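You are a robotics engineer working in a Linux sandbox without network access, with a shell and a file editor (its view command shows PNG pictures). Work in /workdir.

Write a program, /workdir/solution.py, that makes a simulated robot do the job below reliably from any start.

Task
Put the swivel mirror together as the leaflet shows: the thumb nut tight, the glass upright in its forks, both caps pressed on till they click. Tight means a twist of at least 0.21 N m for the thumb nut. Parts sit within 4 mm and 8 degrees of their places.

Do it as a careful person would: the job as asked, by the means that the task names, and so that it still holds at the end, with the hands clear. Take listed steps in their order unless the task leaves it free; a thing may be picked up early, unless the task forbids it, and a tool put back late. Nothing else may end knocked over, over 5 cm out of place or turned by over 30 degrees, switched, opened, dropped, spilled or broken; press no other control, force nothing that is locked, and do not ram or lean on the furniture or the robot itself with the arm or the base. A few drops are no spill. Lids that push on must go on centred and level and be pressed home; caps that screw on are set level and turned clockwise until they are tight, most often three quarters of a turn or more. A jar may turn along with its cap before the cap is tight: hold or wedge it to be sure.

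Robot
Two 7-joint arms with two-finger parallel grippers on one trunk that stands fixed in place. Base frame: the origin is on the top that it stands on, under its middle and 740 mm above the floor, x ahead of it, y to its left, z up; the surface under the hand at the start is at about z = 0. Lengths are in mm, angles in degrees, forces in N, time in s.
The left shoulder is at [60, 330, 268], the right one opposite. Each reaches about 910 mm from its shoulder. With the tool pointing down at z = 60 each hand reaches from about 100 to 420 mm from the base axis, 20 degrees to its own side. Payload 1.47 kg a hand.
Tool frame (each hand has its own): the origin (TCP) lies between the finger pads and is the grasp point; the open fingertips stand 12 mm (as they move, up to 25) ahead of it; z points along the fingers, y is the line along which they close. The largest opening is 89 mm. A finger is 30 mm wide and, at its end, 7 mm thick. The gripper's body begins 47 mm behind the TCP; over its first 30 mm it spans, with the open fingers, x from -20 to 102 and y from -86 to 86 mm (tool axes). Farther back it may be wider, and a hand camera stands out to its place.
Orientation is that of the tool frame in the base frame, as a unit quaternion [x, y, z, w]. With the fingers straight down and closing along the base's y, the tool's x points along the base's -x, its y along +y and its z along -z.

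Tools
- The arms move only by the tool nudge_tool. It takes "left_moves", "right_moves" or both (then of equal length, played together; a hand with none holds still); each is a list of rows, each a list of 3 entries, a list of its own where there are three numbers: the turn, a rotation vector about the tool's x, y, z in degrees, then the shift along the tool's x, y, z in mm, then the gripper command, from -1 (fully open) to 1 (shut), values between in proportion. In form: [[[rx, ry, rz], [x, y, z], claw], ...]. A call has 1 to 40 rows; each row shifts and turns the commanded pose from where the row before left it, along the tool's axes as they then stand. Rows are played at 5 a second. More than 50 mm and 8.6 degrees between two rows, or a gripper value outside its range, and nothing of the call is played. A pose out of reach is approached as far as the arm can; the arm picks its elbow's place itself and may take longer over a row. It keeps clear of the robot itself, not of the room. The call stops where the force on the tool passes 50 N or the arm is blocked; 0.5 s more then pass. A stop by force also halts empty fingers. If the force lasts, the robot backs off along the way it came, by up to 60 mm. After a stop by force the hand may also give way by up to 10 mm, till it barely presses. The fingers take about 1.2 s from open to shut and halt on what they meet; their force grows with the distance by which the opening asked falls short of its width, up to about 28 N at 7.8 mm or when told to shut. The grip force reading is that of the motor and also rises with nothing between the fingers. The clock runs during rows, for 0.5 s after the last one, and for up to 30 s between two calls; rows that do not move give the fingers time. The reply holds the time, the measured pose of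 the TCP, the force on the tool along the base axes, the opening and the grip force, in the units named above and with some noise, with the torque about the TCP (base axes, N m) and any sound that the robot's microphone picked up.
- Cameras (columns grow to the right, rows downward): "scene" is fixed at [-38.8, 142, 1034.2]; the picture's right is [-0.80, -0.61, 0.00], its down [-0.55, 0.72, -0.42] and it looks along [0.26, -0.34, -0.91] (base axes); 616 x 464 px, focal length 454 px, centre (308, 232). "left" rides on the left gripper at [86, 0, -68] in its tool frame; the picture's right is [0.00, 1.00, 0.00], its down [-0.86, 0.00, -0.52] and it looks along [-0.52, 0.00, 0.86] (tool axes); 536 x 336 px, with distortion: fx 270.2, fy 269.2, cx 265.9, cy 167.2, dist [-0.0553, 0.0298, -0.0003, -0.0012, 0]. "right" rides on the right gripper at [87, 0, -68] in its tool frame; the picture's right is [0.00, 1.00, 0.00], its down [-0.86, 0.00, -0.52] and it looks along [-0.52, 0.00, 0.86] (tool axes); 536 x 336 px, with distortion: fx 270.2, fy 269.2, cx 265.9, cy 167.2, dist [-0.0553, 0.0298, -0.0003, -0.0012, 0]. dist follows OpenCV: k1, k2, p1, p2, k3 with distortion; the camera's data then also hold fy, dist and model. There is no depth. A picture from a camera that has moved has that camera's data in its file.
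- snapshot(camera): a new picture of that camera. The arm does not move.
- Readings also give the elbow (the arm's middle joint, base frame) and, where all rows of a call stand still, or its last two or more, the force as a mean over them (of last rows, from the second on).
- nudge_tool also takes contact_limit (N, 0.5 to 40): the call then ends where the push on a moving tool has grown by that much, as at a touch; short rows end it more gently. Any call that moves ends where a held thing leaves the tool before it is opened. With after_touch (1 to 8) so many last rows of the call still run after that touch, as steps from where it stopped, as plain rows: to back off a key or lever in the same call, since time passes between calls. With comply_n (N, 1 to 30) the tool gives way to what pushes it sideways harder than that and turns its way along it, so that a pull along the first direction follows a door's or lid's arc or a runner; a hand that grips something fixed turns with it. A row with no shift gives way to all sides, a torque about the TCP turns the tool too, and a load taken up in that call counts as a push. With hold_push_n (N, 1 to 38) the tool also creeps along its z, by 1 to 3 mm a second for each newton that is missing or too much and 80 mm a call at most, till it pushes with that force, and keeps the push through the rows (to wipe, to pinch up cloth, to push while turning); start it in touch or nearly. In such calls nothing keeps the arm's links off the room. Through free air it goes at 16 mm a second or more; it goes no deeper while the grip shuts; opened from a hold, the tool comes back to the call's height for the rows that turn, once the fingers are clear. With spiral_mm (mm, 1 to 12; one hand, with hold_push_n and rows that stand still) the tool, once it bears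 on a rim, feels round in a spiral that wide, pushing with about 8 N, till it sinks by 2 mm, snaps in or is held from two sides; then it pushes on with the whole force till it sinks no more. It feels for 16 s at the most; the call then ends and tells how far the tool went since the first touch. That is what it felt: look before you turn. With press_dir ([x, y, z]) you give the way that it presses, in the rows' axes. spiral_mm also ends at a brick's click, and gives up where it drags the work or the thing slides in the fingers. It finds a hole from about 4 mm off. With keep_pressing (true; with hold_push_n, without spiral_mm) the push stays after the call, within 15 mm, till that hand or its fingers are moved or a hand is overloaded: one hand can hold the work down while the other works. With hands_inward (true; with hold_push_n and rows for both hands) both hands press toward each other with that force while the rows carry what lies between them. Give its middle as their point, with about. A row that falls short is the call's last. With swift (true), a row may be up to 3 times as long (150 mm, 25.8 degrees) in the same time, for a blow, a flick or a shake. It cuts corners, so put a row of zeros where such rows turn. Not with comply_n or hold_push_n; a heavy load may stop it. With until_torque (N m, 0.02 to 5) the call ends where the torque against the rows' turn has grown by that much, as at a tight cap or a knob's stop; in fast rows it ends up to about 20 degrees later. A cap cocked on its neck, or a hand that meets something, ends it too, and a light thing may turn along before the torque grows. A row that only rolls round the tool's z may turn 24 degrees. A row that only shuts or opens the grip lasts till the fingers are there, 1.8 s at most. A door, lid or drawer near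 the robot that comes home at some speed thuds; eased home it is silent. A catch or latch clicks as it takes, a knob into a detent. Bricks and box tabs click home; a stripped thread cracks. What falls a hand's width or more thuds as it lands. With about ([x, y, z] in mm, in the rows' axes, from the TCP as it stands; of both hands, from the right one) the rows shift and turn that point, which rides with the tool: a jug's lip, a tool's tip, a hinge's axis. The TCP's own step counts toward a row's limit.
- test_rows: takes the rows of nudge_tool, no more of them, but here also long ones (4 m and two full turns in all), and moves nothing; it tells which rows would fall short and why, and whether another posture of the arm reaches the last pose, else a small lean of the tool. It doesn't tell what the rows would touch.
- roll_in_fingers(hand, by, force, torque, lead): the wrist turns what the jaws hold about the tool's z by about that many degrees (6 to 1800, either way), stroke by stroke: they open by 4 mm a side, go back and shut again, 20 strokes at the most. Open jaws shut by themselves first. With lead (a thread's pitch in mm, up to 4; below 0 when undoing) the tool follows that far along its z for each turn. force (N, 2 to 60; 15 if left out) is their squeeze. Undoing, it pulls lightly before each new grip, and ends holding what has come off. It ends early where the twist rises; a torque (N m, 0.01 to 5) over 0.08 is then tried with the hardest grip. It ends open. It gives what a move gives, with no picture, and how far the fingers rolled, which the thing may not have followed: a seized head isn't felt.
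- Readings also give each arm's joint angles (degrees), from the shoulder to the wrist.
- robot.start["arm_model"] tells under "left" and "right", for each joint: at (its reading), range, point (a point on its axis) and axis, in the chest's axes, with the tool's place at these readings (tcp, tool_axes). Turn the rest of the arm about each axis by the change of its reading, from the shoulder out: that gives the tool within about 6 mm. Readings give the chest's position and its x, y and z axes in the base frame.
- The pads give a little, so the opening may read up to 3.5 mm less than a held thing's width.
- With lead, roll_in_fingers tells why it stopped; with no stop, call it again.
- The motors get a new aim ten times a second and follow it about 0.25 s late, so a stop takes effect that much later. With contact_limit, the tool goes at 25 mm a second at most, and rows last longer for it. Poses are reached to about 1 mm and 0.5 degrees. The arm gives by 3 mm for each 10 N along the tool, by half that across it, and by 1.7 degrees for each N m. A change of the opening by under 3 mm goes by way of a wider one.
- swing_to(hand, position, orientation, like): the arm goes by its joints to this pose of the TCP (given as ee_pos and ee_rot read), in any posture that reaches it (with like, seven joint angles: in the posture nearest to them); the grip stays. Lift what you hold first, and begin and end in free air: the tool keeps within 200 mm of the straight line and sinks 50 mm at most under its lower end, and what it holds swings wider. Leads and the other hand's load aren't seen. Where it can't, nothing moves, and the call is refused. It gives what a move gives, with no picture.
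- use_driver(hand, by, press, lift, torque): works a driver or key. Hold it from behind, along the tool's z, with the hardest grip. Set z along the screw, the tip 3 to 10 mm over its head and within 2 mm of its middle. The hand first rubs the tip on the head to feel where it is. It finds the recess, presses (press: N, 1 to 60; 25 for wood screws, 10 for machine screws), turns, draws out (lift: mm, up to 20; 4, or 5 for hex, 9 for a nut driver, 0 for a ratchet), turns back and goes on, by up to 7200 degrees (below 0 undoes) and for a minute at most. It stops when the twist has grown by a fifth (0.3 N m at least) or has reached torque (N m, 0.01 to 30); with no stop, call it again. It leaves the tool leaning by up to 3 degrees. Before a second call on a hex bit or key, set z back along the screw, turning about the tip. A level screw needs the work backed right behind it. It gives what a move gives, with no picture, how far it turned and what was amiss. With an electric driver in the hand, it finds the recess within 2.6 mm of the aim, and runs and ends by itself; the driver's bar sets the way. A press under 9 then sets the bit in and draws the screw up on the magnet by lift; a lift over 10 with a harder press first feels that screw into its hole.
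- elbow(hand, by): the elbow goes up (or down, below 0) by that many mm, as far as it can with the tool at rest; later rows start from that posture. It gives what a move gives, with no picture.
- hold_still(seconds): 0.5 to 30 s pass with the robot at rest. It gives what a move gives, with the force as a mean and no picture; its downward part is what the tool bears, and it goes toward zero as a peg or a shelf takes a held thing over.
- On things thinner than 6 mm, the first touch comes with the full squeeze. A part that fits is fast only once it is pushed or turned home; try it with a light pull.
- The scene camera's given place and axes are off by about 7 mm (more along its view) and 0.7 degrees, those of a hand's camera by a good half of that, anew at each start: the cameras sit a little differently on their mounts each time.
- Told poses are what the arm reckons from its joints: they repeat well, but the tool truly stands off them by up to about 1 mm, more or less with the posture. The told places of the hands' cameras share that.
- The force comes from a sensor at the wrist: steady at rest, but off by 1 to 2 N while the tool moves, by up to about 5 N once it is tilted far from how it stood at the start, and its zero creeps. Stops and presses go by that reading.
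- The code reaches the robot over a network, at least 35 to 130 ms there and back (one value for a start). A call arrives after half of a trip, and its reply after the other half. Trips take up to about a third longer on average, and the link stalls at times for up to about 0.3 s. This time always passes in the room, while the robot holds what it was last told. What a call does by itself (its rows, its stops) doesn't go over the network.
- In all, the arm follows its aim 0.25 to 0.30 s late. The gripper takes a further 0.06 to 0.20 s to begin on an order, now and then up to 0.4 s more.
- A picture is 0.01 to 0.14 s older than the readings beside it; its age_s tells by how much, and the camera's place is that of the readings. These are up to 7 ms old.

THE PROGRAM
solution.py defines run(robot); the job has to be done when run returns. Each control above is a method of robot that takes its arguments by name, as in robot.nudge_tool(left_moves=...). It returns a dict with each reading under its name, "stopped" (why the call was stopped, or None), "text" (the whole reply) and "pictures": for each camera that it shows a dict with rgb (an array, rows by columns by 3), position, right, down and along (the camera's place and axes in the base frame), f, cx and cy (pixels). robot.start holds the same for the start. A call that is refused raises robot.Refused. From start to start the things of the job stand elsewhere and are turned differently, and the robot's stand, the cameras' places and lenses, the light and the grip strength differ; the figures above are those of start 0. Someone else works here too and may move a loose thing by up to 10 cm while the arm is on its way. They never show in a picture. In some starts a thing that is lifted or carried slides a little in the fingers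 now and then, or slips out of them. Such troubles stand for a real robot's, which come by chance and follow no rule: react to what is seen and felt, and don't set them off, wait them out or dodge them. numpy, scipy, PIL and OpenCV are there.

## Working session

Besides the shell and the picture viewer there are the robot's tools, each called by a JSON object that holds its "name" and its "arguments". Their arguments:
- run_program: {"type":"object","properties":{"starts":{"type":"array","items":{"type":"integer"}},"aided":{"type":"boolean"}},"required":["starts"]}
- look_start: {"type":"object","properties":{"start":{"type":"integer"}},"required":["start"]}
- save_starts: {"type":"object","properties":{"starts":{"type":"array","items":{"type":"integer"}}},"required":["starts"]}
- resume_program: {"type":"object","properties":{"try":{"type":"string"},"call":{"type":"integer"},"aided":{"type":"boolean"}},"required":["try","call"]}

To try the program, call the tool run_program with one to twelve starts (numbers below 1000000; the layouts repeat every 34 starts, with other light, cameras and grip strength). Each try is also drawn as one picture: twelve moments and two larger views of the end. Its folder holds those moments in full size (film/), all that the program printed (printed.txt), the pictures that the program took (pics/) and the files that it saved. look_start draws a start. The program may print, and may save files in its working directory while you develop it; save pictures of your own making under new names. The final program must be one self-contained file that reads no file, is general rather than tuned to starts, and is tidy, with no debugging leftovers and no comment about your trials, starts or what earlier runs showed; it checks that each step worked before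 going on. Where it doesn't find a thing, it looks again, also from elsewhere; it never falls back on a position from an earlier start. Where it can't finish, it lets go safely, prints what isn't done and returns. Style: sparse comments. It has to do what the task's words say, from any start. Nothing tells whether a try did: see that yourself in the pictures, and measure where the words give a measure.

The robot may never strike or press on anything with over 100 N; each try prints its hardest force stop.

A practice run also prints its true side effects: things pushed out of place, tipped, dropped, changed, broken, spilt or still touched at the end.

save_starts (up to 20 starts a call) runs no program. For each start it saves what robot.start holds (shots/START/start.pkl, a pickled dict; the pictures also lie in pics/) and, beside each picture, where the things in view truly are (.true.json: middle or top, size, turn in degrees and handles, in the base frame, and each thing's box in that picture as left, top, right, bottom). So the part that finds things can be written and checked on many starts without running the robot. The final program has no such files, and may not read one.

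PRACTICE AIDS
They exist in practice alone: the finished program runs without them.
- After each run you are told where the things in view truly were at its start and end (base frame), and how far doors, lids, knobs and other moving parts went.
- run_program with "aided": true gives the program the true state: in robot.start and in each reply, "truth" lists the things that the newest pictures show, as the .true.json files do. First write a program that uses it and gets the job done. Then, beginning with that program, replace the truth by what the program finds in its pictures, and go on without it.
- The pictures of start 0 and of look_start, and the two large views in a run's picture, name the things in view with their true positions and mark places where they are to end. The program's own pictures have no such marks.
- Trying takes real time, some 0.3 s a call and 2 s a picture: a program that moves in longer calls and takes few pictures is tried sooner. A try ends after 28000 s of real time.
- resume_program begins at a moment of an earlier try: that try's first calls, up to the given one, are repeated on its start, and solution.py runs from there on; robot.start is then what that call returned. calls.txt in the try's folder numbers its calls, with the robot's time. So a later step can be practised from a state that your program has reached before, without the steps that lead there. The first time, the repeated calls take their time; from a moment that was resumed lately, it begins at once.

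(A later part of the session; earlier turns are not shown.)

```bash
cd /workdir; cat src/d_parts.py src/g_plan.py
```

```text
# ---------------------------------------------------------------- the things on the table

TABLE, PALE, PINK, WOOD, GOLD, DARK = range(6)
ROD_TOP, POST_SPAN, POST_LENGTH, THREAD_PITCH = 124.0, 74.0, 115.0, 1.25
TILTS = (0, 15, 30, 42, 55, -15, -32)


@dataclass(eq=False)
class Kind:
    """Shapes are given standing upright on z = 0, long side along x."""
    name: str
    colour: int
    solids: list
    marks: tuple = ()           # holes and flat faces whose outlines show
    is_round: bool = True
    stands: bool = True         # by itself
    width: float = 0.0          # between the fingers
    low: float = 0.0            # height of the fingertips on it
    yaws: tuple = tuple(range(0, 360, 15))
    tilts: tuple = TILTS        # of the hand that fits it
    balls: tuple = ()           # its bulk when carried
    falls: tuple = ()           # angles about x at which it can come to lie

    @cached_property
    def corners(self):
        return np.vstack([solid.corners for solid in self.solids])

    @property
    def height(self):
        return self.corners[:, 2].max()

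    def grounded(self, pose):
        return raised(pose, -carry(pose, self.corners)[:, 2].min())


def hoop(radius, count):
    return [(radius * math.cos(a), radius * math.sin(a)) for a in np.arange(count) * 2 * math.pi / count]


def prong(side, z0, z1):
    arc = [(8 * math.sin(a), side * 8 * math.cos(a), z) for a in np.linspace(-1.12, 1.12, 13) for z in (z0, z1)]
    return Solid(frame((0, side * 5.5, (z0 + z1) / 2)), (5.5, 2, (z1 - z0) / 2), False, np.array(arc))


def underside(radius, height):
    return lathe((radius, -height)).at(spin(X * 180))


class Tray(Solid):
    """The dish, with the groove between its hub and its rim."""

    def groove(self, points):
        p = carry(inv(self.pose), points)
        return np.minimum(18 - np.abs(norm(p[..., :2]) - 31), p[..., 2] + 3.5)

    def distance(self, points):
        return np.maximum(super().distance(points), self.groove(points))

    def hides(self, points, eye):
        return super().hides(points, eye) & (self.groove(points) < 0)


FOOT = Kind("foot", PALE, [lathe((61.3, 7.6), (12, 18)), drum(4, 18, ROD_TOP)])
DISH = Kind("dish", PINK, [lathe((49.8, 0), (54.1, 15), shape=Tray)], (lathe((4.3, 18)),), width=24, low=6.5,
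            tilts=(42, 55), balls=[(x, y, 12, 11) for x, y in [(0, 0), *hoop(22, 6), *hoop(44, 16)]])
SLEEVE = Kind("sleeve", PALE, [drum(11, 0, 60)], (lathe((4.3, 60)), underside(4.3, 0)), width=22, low=30,
              balls=[(0, 0, z, 12) for z in (12, 30, 50)], falls=(90,))
BAR = Kind("cross bar", PINK, [box(175.6, 22, 0, 16)],
           (lathe((4.4, 16)), *(box(6.5, 12.5, 16, 16, x) for x in (-POST_SPAN, POST_SPAN))), is_round=False,
           width=22, low=3, yaws=(0, 180), balls=[(x, 0, 11, 11) for x in range(-80, 81, 16)], falls=(90, -90))
NUT = Kind("thumb nut", GOLD, [drum(14.7, 4, 15), replace(drum(9, 0, 4), outlined=False)],
           (lathe((4.1, 15)), lathe((14.7, 15)), underside(4.1, 0), underside(9, 4), underside(14.7, 4)),
           width=28.5, low=2.5, tilts=(0,), balls=[(0, 0, 15, 15)], falls=(90, 180))
POST = Kind("post", PALE, [drum(8, 15, 94), box(6, 12, 0, 15), *(prong(s, 94, POST_LENGTH) for s in (-1, 1))],
            tuple(prong(s, POST_LENGTH, POST_LENGTH) for s in (-1, 1)), is_round=False, width=16, low=66,
            stands=False, balls=[(0, 0, z, 9) for z in range(9, 110, 11)])
GLASS = Kind("glass", PINK,
             [lathe((57.4, -7), (60, -4.2), (60, 4.2), (57.4, 7)).at(frame(Z * 60, turn(X * 90))),
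              *(drum(3, 65, 83).at(frame(Z * 60, turn(Y * side))) for side in (-90, 90))],
             is_round=False, stands=False, width=14, low=84, yaws=(0, 180),
             balls=[(x, 0, 60 + z, 9) for x, z in hoop(52, 24) + hoop(26, 8)]
             + [(x, 0, 60, 5) for x in (-79, -68, 68, 79)])
CAP = Kind("cap", GOLD, [lathe((11, 0), (11, 14), (10.3, 16.7), (8.4, 19.2), (5.5, 20.9), (1.9, 21.9))],
           (underside(8.3, 0),), width=23, low=3, tilts=(0, 15, -15), balls=[(0, 0, 12, 12)], falls=(90, 117, 180))
POST_HOLDER = Kind("post holder", WOOD, [box(120, 50, 0, 18)], is_round=False)
GLASS_HOLDER = Kind("glass holder", WOOD, [box(108, 44, 0, 30)], is_round=False)
LEAFLET = Kind("leaflet", PALE, [box(422, 6, 0, 303).at(frame((0, -95, 2), turn(X * -30))), box(400, 193, 0, 4)],
               is_round=False)


class Thing:
    """Its pose is None while unknown; it goes along with the thing that it is on."""

    def __init__(self, kind, on=None, local=None):
        self.kind, self.name, self.on, self.local = kind, kind.name, on, local
        self.lost = on is None
        self.level = 0.0        # height at which it was found
        self.leeway = 0.0       # grows each time it seemed to have moved but had not

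    @property
    def pose(self):
        if self.on is None or self.local is None:
            return self.local
        return None if self.on.pose is None else self.on.pose @ self.local

    @pose.setter
    def pose(self, pose):
        self.local = pose if self.on is None else inv(self.on.pose) @ pose

    @property
    def root(self):
        return self if self.on is None else self.on.root

    def lose(self, near):
        self.on, self.local, self.lost = None, frame(near * (1, 1, 0)), True
        self.level = self.leeway = 0.0

    def rests_on(self, base):
        return self.on is not None and (self.on is base or self.on.rests_on(base))

    @property
    def solids(self):
        pose = self.pose
        return [] if pose is None else [solid.at(pose) for solid in self.kind.solids]

    @property
    def shapes(self):
        marks = [mark.at(self.pose) for mark in self.kind.marks]
        return [solid for solid in self.solids if solid.outlined] + [mark for mark in marks if mark.pose[2, 2] > -0.5]


# ---------------------------------------------------------------- planning

PICK_LIFT, HOVER = 60.0, 30.0
PICK_SPARE, PLACE_SPARE = 20.0, 12.0
TUMBLES = ((55, -33), (-33, 55), (42, -33), (-18, 55), (28, -33), (0, 55), (30, 30), (0, 0))    # the hand's tilts
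RIGHTED, HALF_WAY, ONLY_MOVED = 0.0, 10.0, 25.0     # costs of what a tumble achieves


@dataclass(eq=False)
class Seat:
    """Where a part belongs on its base (None: on the table), and how far it slides in to get there."""
    base: Thing
    local: np.ndarray
    depth: float
    loose: bool = False     # the part may topple there

    @property
    def pose(self):
        if self.base is None:
            return self.local
        pose = self.base.pose @ self.local
        return frame(pose[:3, 3], turn(Z * heading(pose[:3, 0])))

    def lift(self, kind):
        return max(self.depth + HOVER, kind.height - kind.low + 20)


@dataclass(eq=False)
class Reach:
    """One way for an arm to hold a part: the tool in the part's frame, and the posture above it."""
    arm: Arm
    cost: float
    grip: np.ndarray
    posture: np.ndarray
    opening: float


@dataclass(eq=False)
class Plan:
    cost: float = np.inf
    pick: Reach = None
    seat: Seat = None


def cheapest(options):
    return min(options, key=lambda option: option.cost, default=None)


@contextmanager
def supposing(parts):
    """Lets the parts be put elsewhere in thought."""
    before = [(part, part.on, part.local) for part in parts]
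    try:
        yield
    finally:
        for part, on, local in before:
            part.on, part.local = on, local


def grip_pose(kind, yaw, tilt):
    axes, slant = aim(yaw, tilt), math.radians(abs(tilt))
    aside = 0 if kind is GLASS else -9 * np.clip(tilt / 30, -1, 1)
    point = Z * (kind.low + 6 * math.cos(slant) + (15 - abs(aside)) * math.sin(slant))
    if kind is GLASS:
        point = Z * 60 - axes[:, 2] * (kind.low - 54)
    return frame(point - axes @ (aside, 0, tip_reach(kind.width) - 6), axes)


def grip_width(kind, grip):
    return kind.height if abs(grip[2, 1]) > 0.7 else kind.width


def corner_grip(kind, pose, yaw, tilt):
    """A shallow grip on a fallen part, which leaves room to set it down turned."""
    axes, slant = aim(yaw, tilt), math.radians(abs(tilt))
    middle = kind.solids[0].at(pose).pose[:3, 3]
    floor = middle[2] if kind is BAR else carry(pose, kind.corners)[:, 2].min()
    height = max(middle[2] - floor, 8)
    aside = -np.sign(tilt) * max(15 - (height - 2.5 - 4 * math.cos(slant)) / max(math.sin(slant), 0.01), 0)
    grip = inv(pose) @ frame((*middle[:2], floor + height), axes)
    return grip @ frame((-aside, 0, 4 - tip_reach(grip_width(kind, grip))))


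def tumbles(kind, pose):
    """Ways to tip a fallen part toward upright, as (cost, grip, its pose when let go over the origin)."""
    flipped = lean(pose[:3, 2]) > 150
    if kind is BAR:
        grips = [corner_grip(kind, pose, heading(pose[:3, 0]) + yaw, tilt) for yaw in (0, 180) for tilt in TILTS]
        ways = [(grip, X * roll) for grip in grips for roll in (-54, 0, 54)]
    else:
        yaws = heading(pose[:3, 2]) + np.arange(0, 360, 30 if flipped else 90)
        grips = [(corner_grip(kind, pose, yaw, first), last - first) for yaw in yaws for first, last in TUMBLES]
        ways = [(grip, grip[:3, 1] * by) for grip, by in grips]
    for grip, turned in ways:
        lie = frame(axes=pose[:3, :3] @ turn(turned)) @ inv(kind.solids[0].pose)
        askew = lean(lie[:3, 2] if 180 in kind.falls else np.abs(lie[:3, 2]))
        width = grip_width(kind, grip)
        tips = box(30, width + PLACE_SPARE + 14, 0, tip_reach(width)).at(lie @ grip).corners
        lie = raised(lie, -min(carry(lie, kind.corners)[:, 2].min(), tips[:, 2].min() - 1))
        if askew < 0.8 * heading((kind.height, kind.width)):
            yield RIGHTED + askew / 6, grip, lie
        elif flipped and askew < 110:
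            yield HALF_WAY + abs(askew - 90) / 3, grip, lie
        elif not turned.any():
            yield ONLY_MOVED, grip, lie


def reaches(arm, pose, grips, lift, opening, solids):
    costs, postures = arm.rate(pose @ np.array(grips), lift, hand_balls(opening), solids)
    return [Reach(arm, *option, opening) for option in zip(costs, grips, postures)]


class Planner:
    def __init__(self, rig, table):
        self.rig, self.table = rig, table
        self.bar_yaw = 0.0

    def seats(self, part):
        table = self.table
        if part.kind is POST:
            seats = [Seat(table.bar, frame((x, 0, 1)), 15) for x in (-POST_SPAN, POST_SPAN)]
        elif part.kind is CAP:
            seats = [Seat(post, frame(Z * (POST_LENGTH - 9)), 9) for post in table.posts]
        elif part.kind is GLASS:
            seats = [Seat(table.bar, frame(Z * 38), 21)]
        else:
            height = {DISH: 18, SLEEVE: 36, BAR: 96, NUT: 120}[part.kind]
            yaw = self.bar_yaw - heading(table.foot.pose[:3, 0])
            seats = [Seat(table.foot, frame(Z * height, turn(Z * yaw)), ROD_TOP - height)]
        return [seat for seat in seats if not any(
            other.kind is part.kind and other.on is seat.base and norm((other.local - seat.local)[:3, 3]) < 20
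            for other in table.parts if other is not part)]

    def spots(self, part, near):
        """Bare places on the table for the part, the nearest first."""
        spots, chosen = self.table.spots, []
        gaps = clearance(spots[:, None] + np.outer((0, 100), Z), 0, self.table.solids(part) + self.rig.body)
        gaps -= max(part.kind.solids[0].half[:2])
        for index in np.argsort(norm(spots - near) - 4 * np.minimum(gaps, 100)):
            if len(chosen) < 12 and gaps[index] > 35 and all(norm(spots[index] - spot) > 90 for spot in chosen):
                chosen.append(spots[index])
        return [Seat(None, frame(spot), 0) for spot in chosen]

    def picks(self, arm, part, grips):
        """Where there is little room, the fingers open less and take the part nearer to their edge."""
        for spare, aside in ((PICK_SPARE, 0), (PICK_SPARE / 2, 0), (PICK_SPARE / 3, 2.5)):
            opening = grip_width(part.kind, grips[0]) + spare
            moved = [grip @ frame(X * aside * np.clip((part.pose @ grip)[2, 0] * 4, -1, 1)) for grip in grips]
            options = reaches(arm, part.pose, moved, PICK_LIFT, opening, self.table.solids(part))
            if np.isfinite(cheapest(options).cost):
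                break
        return options

    def places(self, arm, part, seat, grips):
        solids = self.table.solids(part, *([seat.base] if part.kind is CAP else []))
        opening = grip_width(part.kind, grips[0]) + PLACE_SPARE
        return reaches(arm, seat.pose, grips, seat.lift(part.kind), opening, solids)

    def delivery(self, arm, seat):
        """The best reach to the seat with the part as it now sits in the hand."""
        yaws = (0, -10, 10) if seat.loose else range(0, 360, 15 if arm.load.kind.is_round else 180)
        options = self.places(arm, arm.load, seat, [spin(seat.pose[2, :3] * yaw) @ inv(arm.load_pose) for yaw in yaws])
        for reach in options if seat.base else ():
            if arm.load.kind is NUT and lean(-arm.load_pose[:3, 2]) > 4:
                reach.cost = np.inf
            if arm.load.kind is CAP:
                # The camera sees the post better from outside than over the glass.
                reach.cost -= (seat.pose @ reach.grip)[:2, 0] @ unit((seat.pose - self.table.foot.pose)[:2, 3])
        return cheapest(options)

    def direct(self, part, seats):
        """The best way to one of the seats with a single grip."""
        kind, best = part.kind, Plan()
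        keys = np.array(kind.yaws) % 180 * (not kind.is_round)
        tilts = kind.tilts if any(seat.base for seat in seats) else TILTS
        for tilt, arm in product(tilts, self.rig.arms):
            extra = (abs(tilt) - tilts[0]) / (12 if tilt > 0 else 7)
            if best.cost < extra + 2.5:
                continue
            grips = [grip_pose(kind, yaw, tilt) for yaw in kind.yaws]
            picks = self.picks(arm, part, grips)
            for seat in seats if cheapest(picks).cost + extra + 1 < best.cost else ():
                costs = np.array([place.cost for place in self.places(arm, part, seat, grips)])
                best = cheapest([best] + [Plan(pick.cost + costs[keys == key].min() + extra, pick, seat)
                                          for pick, key in zip(picks, keys)])
        return best

    def tumble(self, part):
        """A move that tips a fallen part toward upright, or at least lays it where that can be done."""
        kind, arms, best = part.kind, self.rig.arms, Plan()
        spots, yaws = self.spots(part, part.pose[:3, 3]), np.array([spin(Z * yaw) for yaw in range(0, 360, 20)])

        def by_yaw(arm, spot, lie, grip):
            opening = grip_width(kind, grip) + PLACE_SPARE
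            return arm.rate(spot.local @ yaws @ lie @ grip, PICK_LIFT, hand_balls(opening), self.table.solids(part))[0]

        options = [(self.picks(arm, part, [grip])[0], extra, lie)
                   for extra, grip, lie in tumbles(kind, part.pose) for arm in arms]
        for pick, extra, lie in sorted(options, key=lambda option: option[0].cost + option[1])[:5]:
            rest = kind.grounded(lie)
            nexts = [way for way in tumbles(kind, rest) if way[0] < extra >= HALF_WAY]
            nexts = sorted(nexts, key=lambda way: way[0])[:2]
            for rank, spot in enumerate(spots):
                costs = pick.cost + extra + rank / 2
                if costs + 2 + len(nexts) < best.cost:
                    costs += by_yaw(pick.arm, spot, lie, pick.grip)
                    costs += np.min([by_yaw(arm, spot, rest, grip) for _, grip, _ in nexts for arm in arms] or [0], 0)
                    seat = Seat(None, spot.local @ yaws[costs.argmin()] @ lie, 0, True)
                    best = cheapest([best, Plan(costs.min(), pick, seat)])
        return best

    def next_move(self, part):
        """Which part to move, and how, to get on with this one."""
        table = self.table
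        foot, nut = table.foot.pose[:3, 3], table.nut
        in_dish = part in (table.bar, nut) and nut.pose is not None and norm(nut.pose[:3, 3] - foot - Z * 30) < 50
        if in_dish:
            # The fingers can't get at the nut with the bar over it.
            part = table.bar if table.bar.on else nut
        if lean(part.pose[:3, 2]) > 45:
            return part, self.tumble(part)
        if in_dish:
            return part, self.direct(part, self.spots(part, foot))
        if part.kind is BAR:
            self.choose_bar_yaw()
        return part, self.plan(part)

    def plan(self, part):
        """A move to the part's seat, or to a spot from where a better grip gets it there."""
        seats = self.seats(part)
        best = self.direct(part, seats)
        midway = (part.pose + seats[0].pose)[:3, 3] / 2
        for spot in self.spots(part, midway) if best.cost > 16 and part.kind.stands else ():
            first = self.direct(part, [spot])
            if first.cost + 8 < best.cost:
                with supposing([part]):
                    part.on, part.local = None, spot.local
                    first.cost += self.direct(part, seats).cost + 6
                best = cheapest([best, first])
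            if best.cost < 16:
                break
        return best

    def can_shift(self, part):
        grips = [grip_pose(part.kind, yaw, tilt) for yaw in part.kind.yaws for tilt in TILTS]
        return part.on is None and part.pose is not None and any(
            cheapest(self.picks(arm, part, grips)).cost < 15 for arm in self.rig.arms)

    def choose_bar_yaw(self):
        """Turns the bar the way that leaves the most room for the parts that follow it."""
        parts = self.table.parts[2:]
        yaws, totals = range(0, 180, 20), []
        for self.bar_yaw in yaws:
            totals.append(0.0)
            with supposing(parts):
                for part in parts:
                    seats = self.seats(part)
                    plan = Plan() if part.pose is None else self.direct(part, seats)
                    totals[-1] += min(plan.cost, 25 if plan.cost > 25 and self.can_shift(part) else 80)
                    seat = plan.seat or seats[0]
                    part.on, part.local = seat.base, seat.local
        note('bar yaws', np.array(totals))  #D
        # Tightening the nut may take the bar along a little.
        self.bar_yaw = yaws[np.argmin(totals + 0.5 * np.roll(totals, 1))]
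```

View /workdir/runs/037_start289/film.png

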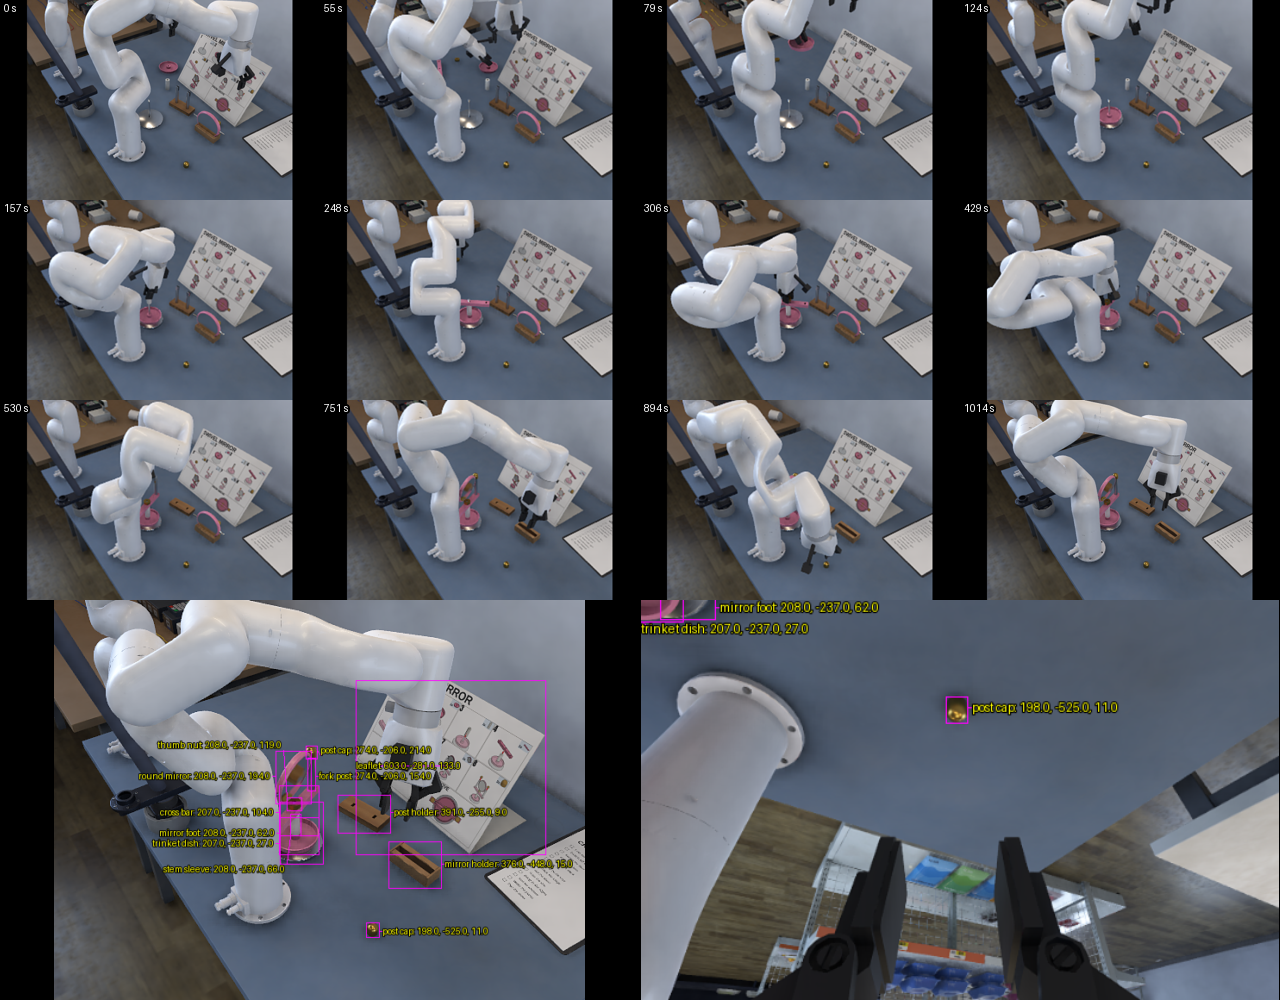

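```bash
cd /workdir; wc -l runs/037_start289/calls.txt; cut -c1-230 runs/037_start289/calls.txt | sed -n 1,12p; grep -n "until_torque" runs/037_start289/calls.txt | cut -c1-260
```

```text
487 runs/037_start289/calls.txt
1 1.0 s nudge_tool
2 2.0 s nudge_tool
3 3.8 s swing_to
4 4.9 s hold_still
5 5.0 s snapshot
6 11.5 s swing_to
7 12.6 s hold_still
8 12.7 s snapshot
9 15.3 s swing_to
10 16.4 s hold_still
11 16.5 s snapshot
12 19.1 s swing_to
```

```bash
cd /workdir; awk '$2>230 && $2<480' runs/037_start289/calls.txt | awk '{printf "%s:%s:%s  ", $1,$2,substr($4,1,5)}'; echo; ls runs/037_start289/pics | grep png | tr '\n' ' '; cat dev/pm.py
```

```text
121:230.7:nudge  122:234.2:nudge  123:235.4:nudge  124:237.3:nudge  125:238.3:hold_  126:238.4:snaps  127:240.3:nudge  128:242.6:swing  129:244.6:swing  130:245.7:hold_  131:245.7:snaps  132:247.9:nudge  133:248.9:hold_  134:249.0:snaps  135:251.0:nudge  136:252.5:nudge  137:253.5:hold_  138:253.6:snaps  139:255.7:nudge  140:257.9:swing  141:259.8:swing  142:260.9:hold_  143:260.9:snaps  144:264.3:nudge  145:265.5:nudge  146:266.3:nudge  147:267.1:nudge  148:267.9:nudge  149:269.7:nudge  150:270.7:nudge  151:271.8:nudge  152:272.6:nudge  153:273.4:nudge  154:274.2:nudge  155:275.9:nudge  156:277.0:nudge  157:278.0:nudge  158:278.8:nudge  159:279.7:nudge  160:280.5:nudge  161:281.9:nudge  162:282.9:nudge  163:283.9:nudge  164:284.7:nudge  165:285.6:nudge  166:286.4:nudge  167:288.2:nudge  168:289.2:nudge  169:290.2:nudge  170:291.1:nudge  171:291.9:nudge  172:292.7:nudge  173:294.3:nudge  174:295.3:nudge  175:296.3:nudge  176:297.2:nudge  177:298.0:nudge  178:298.8:nudge  179:301.0:nudge  180:305.0:nudge  181:306.5:nudge  182:307.3:nudge  183:308.5:nudge  184:309.9:nudge  185:311.0:hold_  186:311.1:snaps  187:312.4:nudge  188:313.6:swing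  189:314.6:hold_  190:314.7:snaps  191:317.2:nudge  192:318.3:hold_  193:318.4:snaps  194:320.7:nudge  195:323.3:nudge  196:324.7:nudge  197:328.7:nudge  198:329.9:nudge  199:332.6:nudge  200:333.4:nudge  201:334.8:nudge  202:338.6:nudge  203:340.7:nudge  204:343.5:nudge  205:344.3:nudge  206:345.6:nudge  207:349.2:nudge  208:350.4:nudge  209:353.0:nudge  210:353.8:nudge  211:355.2:nudge  212:358.9:nudge  213:360.1:nudge  214:362.7:nudge  215:363.5:nudge  216:364.9:nudge  217:368.6:nudge  218:369.8:nudge  219:372.4:nudge  220:373.2:nudge  221:374.6:nudge  222:378.3:nudge  223:380.4:nudge  224:383.0:nudge  225:383.8:nudge  226:385.2:nudge  227:389.6:nudge  228:391.2:nudge  229:394.0:nudge  230:394.8:nudge  231:396.4:nudge  232:400.9:nudge  233:402.1:nudge  234:404.8:nudge  235:405.6:nudge  236:406.9:nudge  237:413.2:nudge  238:414.4:nudge  239:415.4:nudge  240:416.3:nudge  241:417.7:nudge  242:419.3:nudge  243:428.7:nudge  244:429.9:nudge  245:432.1:nudge  246:433.2:hold_  247:433.3:snaps  248:434.5:hold_  249:434.6:snaps  250:438.2:nudge  251:440.2:swing  252:441.2:hold_  253:441.3:snaps  254:445.9:nudge  255:446.9:hold_  256:447.0:snaps  257:453.3:nudge  258:454.7:nudge  259:455.8:hold_  260:455.9:snaps  261:457.9:nudge  262:459.1:swing  263:461.4:swing  264:462.5:hold_  265:462.5:snaps  266:465.7:nudge  267:466.5:nudge  268:467.3:nudge  269:468.1:nudge  270:471.0:nudge  271:477.6:nudge  272:478.9:nudge  
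000_left.png 000_right.png 000_scene.png 005_left.png 009_right.png 012_right.png 016_left.png 019_right.png 023_left.png 026_left.png 030_right.png 035_left.png 039_left.png 044_left.png 053_left.png 060_left.png 083_left.png 092_right.png 095_right.png 100_right.png 106_right.png 119_right.png 125_right.png 128_right.png 133_right.png 139_right.png 151_right.png 156_right.png 160_right.png 164_right.png 169_right.png 216_right.png 220_right.png 223_right.png 283_right.png 285_right.png 289_right.png 292_right.png 297_right.png 302_right.png 313_right.png 318_right.png 321_right.png 325_right.png 333_right.png 336_right.png 348_right.png 353_right.png 356_right.png 360_right.png 365_right.png 376_right.png 381_right.png 386_right.png 390_right.png 394_right.png 398_right.png 401_right.png 430_right.png 433_right.png 436_right.png 440_right.png 443_right.png 446_right.png 449_right.png 453_right.png 456_right.png 459_right.png 462_right.png 466_right.png 469_right.png 472_right.png 475_right.png 479_right.png 482_right.png 485_right.png 488_right.png 492_right.png 495_right.png 498_right.png 501_right.png 504_right.png 508_right.png 511_right.png 514_right.png 517_right.png 521_right.png 524_right.png 527_right.png 530_right.png 533_right.png 536_right.png import sys,glob,cv2,numpy as np
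run=sys.argv[1]; cols=int(sys.argv[2]); ims=[]
for n in sys.argv[3:]:
    f=glob.glob(f'runs/{run}/pics/{int(n):03d}_*.png')[0]; im=cv2.imread(f); im=cv2.resize(im,(536,336))
    cv2.putText(im,f.split('/')[-1],(5,18),0,0.6,(0,255,255),2); ims.append(im)
while len(ims)%cols: ims.append(ims[0]*0)
cv2.imwrite('view/m.png',np.vstack([np.hstack(ims[i:i+cols]) for i in range(0,len(ims),cols)]))
```

```bash
cd /workdir; cat src/c_move.py
```

```text
# ---------------------------------------------------------------- moving

CRUISE = 135.0      # long moves pass over all loose parts, wherever they stand


def aim(yaw, tilt=0.0):
    """Tool axes with the camera on the side of yaw and the fingers tipped that way by tilt."""
    return turn(Z * yaw) @ turn(Y * -tilt) @ np.diag([1.0, -1.0, -1.0])


def sweep(stops, step):
    """Postures along the straight ways between the stops."""
    return np.vstack([np.linspace(a, b, int(np.abs(b - a).max() / step) + 2) for a, b in zip(stops, stops[1:])])


class Arm:
    def __init__(self, rig, name):
        start = rig.robot.start
        self.rig, self.name = rig, name
        self.chain = Chain(start["arm_model"][name], frame(start["chest position"], np.array(start["chest axes"]).T))
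        self.side = np.sign(self.chain.shoulder[1])
        self.claw = -1.0
        self.load = None
        self.load_pose = None
        self.first_seen = None      # the load's pose as the camera saw it before the lift
        self.load_bias = None       # how the camera misjudges that pose
        self.aimed = self.pose
        self.way_out = None         # height and opening that free the hand from its work
        self.shunned = []           # postures that gave trouble

    def read(self, what):
        return np.array(self.rig.state[f"{self.name}_{what}"], float)

    @property
    def pose(self):
        return frame(self.read("ee_pos"), Rotation.from_quat(self.read("ee_rot")).as_matrix())

    @property
    def posture(self):
        return self.read("joint angles")

    @property
    def opening(self):
        return float(self.read("opening"))

    @property
    def roll(self):
        """The last joint's angle, growing with turns about the tool's z."""
        return self.chain.sense * self.posture[6]

    @property
    def other(self):
        return next(arm for arm in self.rig.arms if arm is not self)

    def is_at(self, goal, leeway):
        return norm((self.pose - goal)[:3, 3] / leeway) < 1 and norm(turn_of(goal[:3, :3].T @ self.pose[:3, :3])) < 4

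    def tool_balls(self, opening=None, part=None, part_pose=None):
        if opening is None:
            opening, part, part_pose = self.opening, self.load, self.load_pose
        balls = hand_balls(opening)
        if part is None:
            return balls
        held = np.array(part.kind.balls, float)
        return np.vstack([balls, np.c_[carry(part_pose, held[:, :3]), held[:, 3]]])

    def balls(self, postures, tool_balls):
        tools, centres, radii = self.chain.link_balls(postures)
        ends = tool_balls[:, :3] @ tools[:, :3, :3].transpose(0, 2, 1) + tools[:, None, :3, 3]
        return np.concatenate([centres, ends], 1), np.r_[radii, tool_balls[:, 3]]

    def room(self, postures, tool_balls, solids, mind_other=False):
        """Least gap to the table, the solids and the robot itself, for each posture."""
        centres, radii = self.balls(postures, tool_balls)
        gaps = [(centres[..., 2] - radii).min(1) * 4 + 4,
                clearance(centres[:, 5:], radii[5:], solids),
                clearance(centres[:, 5:], radii[5:], MAST + self.other.chain.column()) - 6,
                clearance(centres[:, 10:], radii[10:], self.chain.column()) - 18,
                ball_gap(centres[:, 13:], radii[13:], centres[:, :6], radii[:6])]
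        if mind_other:
            others, other_radii = self.other.balls(self.other.posture, self.other.tool_balls())
            gaps.append(ball_gap(centres, radii, others[:, 1:], other_radii[1:]) - 12)
        return np.minimum.reduce(gaps)

    def strain(self, postures):
        """A cost for postures near a limit, stretched, shaky or with the elbow swung out."""
        spare = np.minimum(postures - self.chain.low, self.chain.high - postures)
        return ((np.maximum(0, 1 - spare / [25, 20, 20, 10, 20, 20, 30]) ** 2).sum(1) * 4
                + np.maximum(0, 1 - (postures[:, 3] - 23) / 35) ** 2 * 6 + self.chain.shakiness(postures) ** 2 * 20
                + (np.abs(postures[:, 2]) + np.abs(postures[:, 4])) / 150 + np.abs(postures[:, 6]) / 600)

    def crowding(self, postures, tool_balls):
        """A cost for postures that hem the other arm in, or so near a column that the robot may balk."""
        centres, radii = self.balls(postures, tool_balls)
        columns = [solid for arm in self.rig.arms for solid in arm.chain.column()[1:3]]
        return (10 * (clearance(centres, radii, [self.other.chain.shoulder_sweep()]) < 5)
                + np.clip(40 - clearance(centres[:, 10:], radii[10:], columns), 0, 14))

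    def rate(self, goals, lift, tool_balls, solids):
        """For each goal: the cost of working at it and up to lift above it, and the posture up there."""
        goals = np.array(goals)
        costs, tops = np.full(len(goals), np.inf), np.zeros((len(goals), 7))
        ends = tool_balls[:, :3] @ goals[:, :3, :3].transpose(0, 2, 1) + goals[:, None, :3, 3]
        open_goals = ((clearance(ends, tool_balls[:, 3], solids + MAST) > 1)
                      & (norm(goals[:, :3, 3] - 247 * goals[:, :3, 2] - self.chain.shoulder) < 730))
        for swivel in (0, 40, -40, 85, -85):
            which = np.flatnonzero(open_goals & (costs > 3))
            if not len(which):
                break
            q = self.chain.elbow_up(goals[which]) + swivel * np.array([-0.8, 0, 1, 0, 0, 0, 0])
            cost = np.zeros(len(which))
            for height in np.linspace(0, lift, 3):
                new, reached = self.chain.solve(raised(goals[which], height), q)
                reached &= (np.abs(new - q).max(1) < 50) | (height == 0)
                which, q, cost = which[reached], new[reached], cost[reached]
                if not len(which):
                    break
                gap = self.room(q, tool_balls, solids)
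                effort = self.strain(q) + self.crowding(q, tool_balls) + 30 / np.clip(gap, 1, 30)
                cost = np.maximum(cost, np.where(gap > 1, effort, np.inf))
            else:
                for posture in self.shunned:
                    apart = np.abs(raised(goals[which], lift) - self.chain.forward(posture)[0]) / (0.4, 0.4, 0.4, 80)
                    cost += 3 * (np.abs(q - posture)[:, :4].max(1) < 25) + 4 * (apart.max((1, 2)) < 1)
                better = cost < costs[which]
                costs[which[better]], tops[which[better]] = cost[better], q[better]
        return costs, tops

    def roll_range(self, solids):
        """How far the open hand can roll either way from here."""
        ends = []
        for end in (-165, 165):
            rolls = np.linspace(self.roll, end, 60)
            postures = np.c_[np.tile(self.posture[:6], (60, 1)), self.chain.sense * rolls]
            room = self.room(postures, hand_balls(45), solids, True)
            ends.append(rolls[np.cumprod(room >= min(10, room[0])).sum() - 1])
        return ends

    def play(self, rows, **options):
        moves = [[[float(a) for a in spin_by], [float(a) for a in shift], self.claw] for spin_by, shift in rows]
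        reply = self.rig.call("nudge_tool", **{f"{self.name}_moves": moves}, **options)
        for spin_by, shift in rows:
            self.aimed = self.aimed @ frame(shift, turn(spin_by))
        gave_way = reply["stopped"] or options.keys() & {"hold_push_n", "comply_n"}
        if gave_way or not self.is_at(self.aimed, 4):
            self.aimed = self.pose
        return reply

    def line(self, goal, step=25.0, **options):
        """Moves the tool straight to the goal, step mm to a row."""
        pose = self.aimed
        twist, way = turn_of(pose[:3, :3].T @ goal[:3, :3]), goal[:3, 3] - pose[:3, 3]
        count = int(np.clip(math.ceil(max(norm(way) / step, norm(twist) / 7)), 1, 40))
        rows = [(twist / count, way / count @ pose[:3, :3] @ turn(twist * i / count)) for i in range(count)]
        return self.play(rows, **options)

    def trace(self, poses):
        """Takes the tool through closely spaced poses."""
        rows, pose = [], self.aimed
        for count, goal in enumerate(poses, 1):
            step = inv(pose) @ goal
            if norm(step[:3, 3]) > 22 or norm(turn_of(step[:3, :3])) > 6 or count == len(poses):
                rows.append((turn_of(step[:3, :3]), step[:3, 3]))
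                pose = goal
        for first in range(0, len(rows), 40):
            reply = self.play(rows[first:first + 40])
            if reply["stopped"]:
                break
        return reply

    def rise(self, by, step=25.0, **options):
        return self.line(raised(self.aimed, by), step, **options)

    def above(self, place):
        """How far the load is above the place."""
        return (self.pose @ self.load_pose - place)[2, 3]

    def ease(self, place, heights=(14, 8, 4, 0)):
        """Brings the load to the place in stages, making up for what the joints fall short; False at a touch."""
        offset = np.zeros(3)
        for height in heights:
            stage = raised(place, height)
            if self.line(frame(offset) @ stage @ inv(self.load_pose), 8, contact_limit=6)["stopped"]:
                return False
            offset += (stage - self.pose @ self.load_pose)[:3, 3]
        return True

    def push(self, force, rows, **options):
        self.stay(rows, hold_push_n=force, press_dir=(-self.pose[2, :3]).tolist(), **options)

    def resists(self, way):
        """Whether what the hand holds stays put under a light pull that way."""
        start = self.pose
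        held = bool(self.line(frame(way * 5) @ self.aimed, 0.6, contact_limit=3)["stopped"])
        self.line(start, 2)
        return held

    def stay(self, rows=1, **options):
        return self.play([(np.zeros(3), np.zeros(3))] * rows, **options)

    def come_to_rest(self):
        before = self.pose
        self.rig.settle()
        if norm((self.pose - before)[:3, 3]) > 4:
            self.shunned.append(self.posture)
            raise Trouble(f"the {self.name} arm doesn't come to rest")

    def open_to(self, opening):
        self.claw = float(np.clip(1 - 2 * opening / FULL_OPENING, -1, 1))
        return self.stay()

    def back_out(self):
        """Goes straight up from the work; an empty hand lets go first."""
        if self.way_out:
            height, opening = self.way_out
            if self.load is None:
                self.open_to(opening)
            self.rise(max(height - self.pose[2, 3], 1), 10)
            self.way_out = None

    @cached_property
    def stations(self):
        """Easy postures all round the shoulder, with the tool pointing down."""
        goals = np.array([frame(self.chain.shoulder * (1, 1, 0) + turn(Z * way) @ (out, 0, height), aim(way))
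                          for way in self.chain.sense * np.arange(-120, 76, 15)
                          for out in (260, 350, 450) for height in (240, 350, 470)])
        postures, reached = self.chain.solve(goals, self.chain.elbow_up(goals))
        return postures[reached]

    def route(self, goal, solids, mind_other=True):
        """Postures from the present one to the goal, with clear ways between them; None if there are none."""
        ends, tool_balls = np.array([self.posture, goal]), self.tool_balls()
        tools = self.chain.forward(ends)[0]
        end_room = self.room(ends, tool_balls, solids, mind_other)
        if end_room[1] < 0:
            return None

        def lowest(poses):
            return (poses[:, 2, :3] @ tool_balls[:, :3].T - tool_balls[:, 3]).min(1) + poses[:, 2, 3]

        def clear(postures):
            poses = self.chain.forward(postures)[0]
            away = poses[:, None, :3, 3] - tools[:, :3, 3]
            floor = np.minimum(CRUISE, (lowest(tools) - 40 + norm(away[..., :2])).min(1))
            wanted = np.minimum(18, (np.minimum(end_room - 1, end_room * 0.7) + norm(away) * 0.07).min(1))
            return (lowest(poses) > floor) & (self.room(postures, tool_balls, solids, mind_other) > wanted)

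        lifted = np.array([raised(tool, by) for by in (50, 100, 160, 250) for tool in tools])
        lifts, reached = self.chain.solve(lifted, np.tile(ends, (4, 1)))
        stops = np.vstack([lifts[reached], self.stations + np.eye(7)[6] * ends[:, 6].mean()])
        stops = np.vstack([ends, stops[clear(stops) & (self.chain.shakiness(stops) < 0.7)]])
        lengths = 12 + norm((stops[:, None] - stops) * (1, 1, 0.8, 0.8, 0.4, 0.4, 0.1))
        if self.load:
            lengths += 0.3 * np.maximum(lowest(self.chain.forward(stops)[0]) - CRUISE - 40, 0)
        checked = set()
        for _ in range(600):
            before = dijkstra(lengths, indices=0, return_predecessors=True)[1]
            path = [1]
            while path[0] > 0:
                path.insert(0, before[path[0]])
            if path[0] < 0:
                return None
            for a, b in zip(path, path[1:]):
                if (a, b) not in checked and not clear(sweep(stops[[a, b]], 1.5)).all():
                    lengths[a, b] = lengths[b, a] = np.inf
                    # Ways like the blocked one are likely blocked too.
                    lengths[a] += norm(stops - stops[b]) < 40
                    lengths[:, b] += norm(stops - stops[a]) < 40
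                    break
                checked.add((a, b))
            else:
                return stops[path]
        return None

    def swing(self, goal):
        """Goes straight in the joints, in pieces that bulge little from a straight line."""
        start = self.posture
        if np.abs(goal - start).max() < 0.3:
            return
        first, middle, last = self.chain.forward(np.linspace(start, goal, 3))[0]
        bulge = middle[:3, 3] - (first[:3, 3] + last[:3, 3]) / 2
        if norm(bulge) > 90 or bulge[2] < -25:
            self.swing((start + goal) / 2)
            self.swing(goal)
            return
        try:
            reply = self.rig.call("swing_to", hand=self.name, position=last[:3, 3].tolist(), like=goal.tolist(),
                                  orientation=Rotation.from_matrix(last[:3, :3]).as_quat().tolist())
        except NoWay:
            reply = self.trace(self.chain.forward(sweep([start, goal], 0.4))[0])
        self.aimed = self.pose
        if reply["stopped"]:
            raise Trouble(f"the {self.name} arm was held up on its way: {reply['stopped']}")
        if not self.is_at(last, 12):
            raise NoWay(f"the {self.name} arm fell short")
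        self.aimed = last

    def make_way(self, route, solids):
        """Moves aside if the other arm needs the room for its route."""
        centres, radii = self.other.balls(sweep(route, 6), self.other.tool_balls())
        rests = self.stations[self.chain.forward(self.stations)[0][:, 2, 3] > 300]
        rests = np.vstack([self.posture, rests[self.room(rests, self.tool_balls(), solids) > 15]])
        own, own_radii = self.balls(rests, self.tool_balls())
        gaps = np.min([ball_gap(own[:, 1:], own_radii[1:], at, radii) for at in centres], 0)
        merits = (np.minimum(gaps, 50) * 3 + np.minimum(gaps, 110) + 30 * (np.arange(len(rests)) == 0)
                  - np.abs(rests - self.posture)[:, :4].max(1) / 5 - np.abs(rests[:, 0] + 15) / 4)
        for index in np.argsort(-merits)[:5]:
            aside = self.route(rests[index], solids) if index else []
            note('  make way', self.name, index, rests[index].round(), gaps[index], aside is not None, gaps.max()) if index or gaps[0] < 50 else 0  #D
            if aside is not None:
                self.follow(aside)
                return

    def follow(self, route):
        for posture in route[1:]:
            self.swing(posture)
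            if norm(np.subtract(*self.chain.link_balls([self.posture, posture])[1])).max() > 120:
                raise NoWay(f"the {self.name} arm took another posture")

    def claim_route(self, goal, onward, solids):
        routes = (self.route(goal, solids + more, False) for more in ([self.other.chain.shoulder_sweep()], []))
        route = next((route for route in routes if route is not None), goal)
        self.other.make_way(np.vstack([route, onward]), solids)
        return self.route(goal, solids)

    def travel(self, goal, solids, sink=0.0):
        """Goes to the posture, with room to sink that far from it."""
        below = self.chain.solve(raised(self.chain.forward(goal)[0], -sink), goal)[0]
        self.shunned.append(goal)
        route = self.claim_route(goal, below, solids)
        if route is None:
            # The arms may be in each other's way.
            self.make_way(self.other.stations[np.abs(self.other.stations[:, 0] - 30) < 5], solids)
            route = self.claim_route(goal, below, solids)
        if route is None:
            raise NoWay(f"the {self.name} arm has no clear way")
        self.follow(route)
        self.shunned.pop()


class Rig:
    """The robot's controls, with the newest readings."""

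    def __init__(self, robot):
        self.robot, self.state = robot, robot.start
        self.arms = [Arm(self, name) for name in HANDS]
        self.clicked = False

    def call(self, control, **arguments):
        try:
            self.state = getattr(self.robot, control)(**arguments)
        except self.robot.Refused as refusal:
            raise NoWay(f"{control} was refused: {refusal}") from None
        self.clicked |= bool(re.search(r"heard:.*(snap|click)", self.state["text"]))
        for arm in self.arms:
            part = arm.load
            if part is not None and arm.opening < min(part.kind.width, part.kind.height) * 0.6:
                arm.load, arm.way_out = None, arm.way_out or (arm.pose[2, 3], part.kind.width)
                part.lose(arm.pose[:3, 3])
                raise Trouble(f"the {part.name} slipped out of the {arm.name} hand")
        return self.state

    def settle(self, seconds=0.5):
        return self.call("hold_still", seconds=seconds)

    @property
    def body(self):
        return MAST + [solid for arm in self.arms for solid in arm.chain.column()]
```

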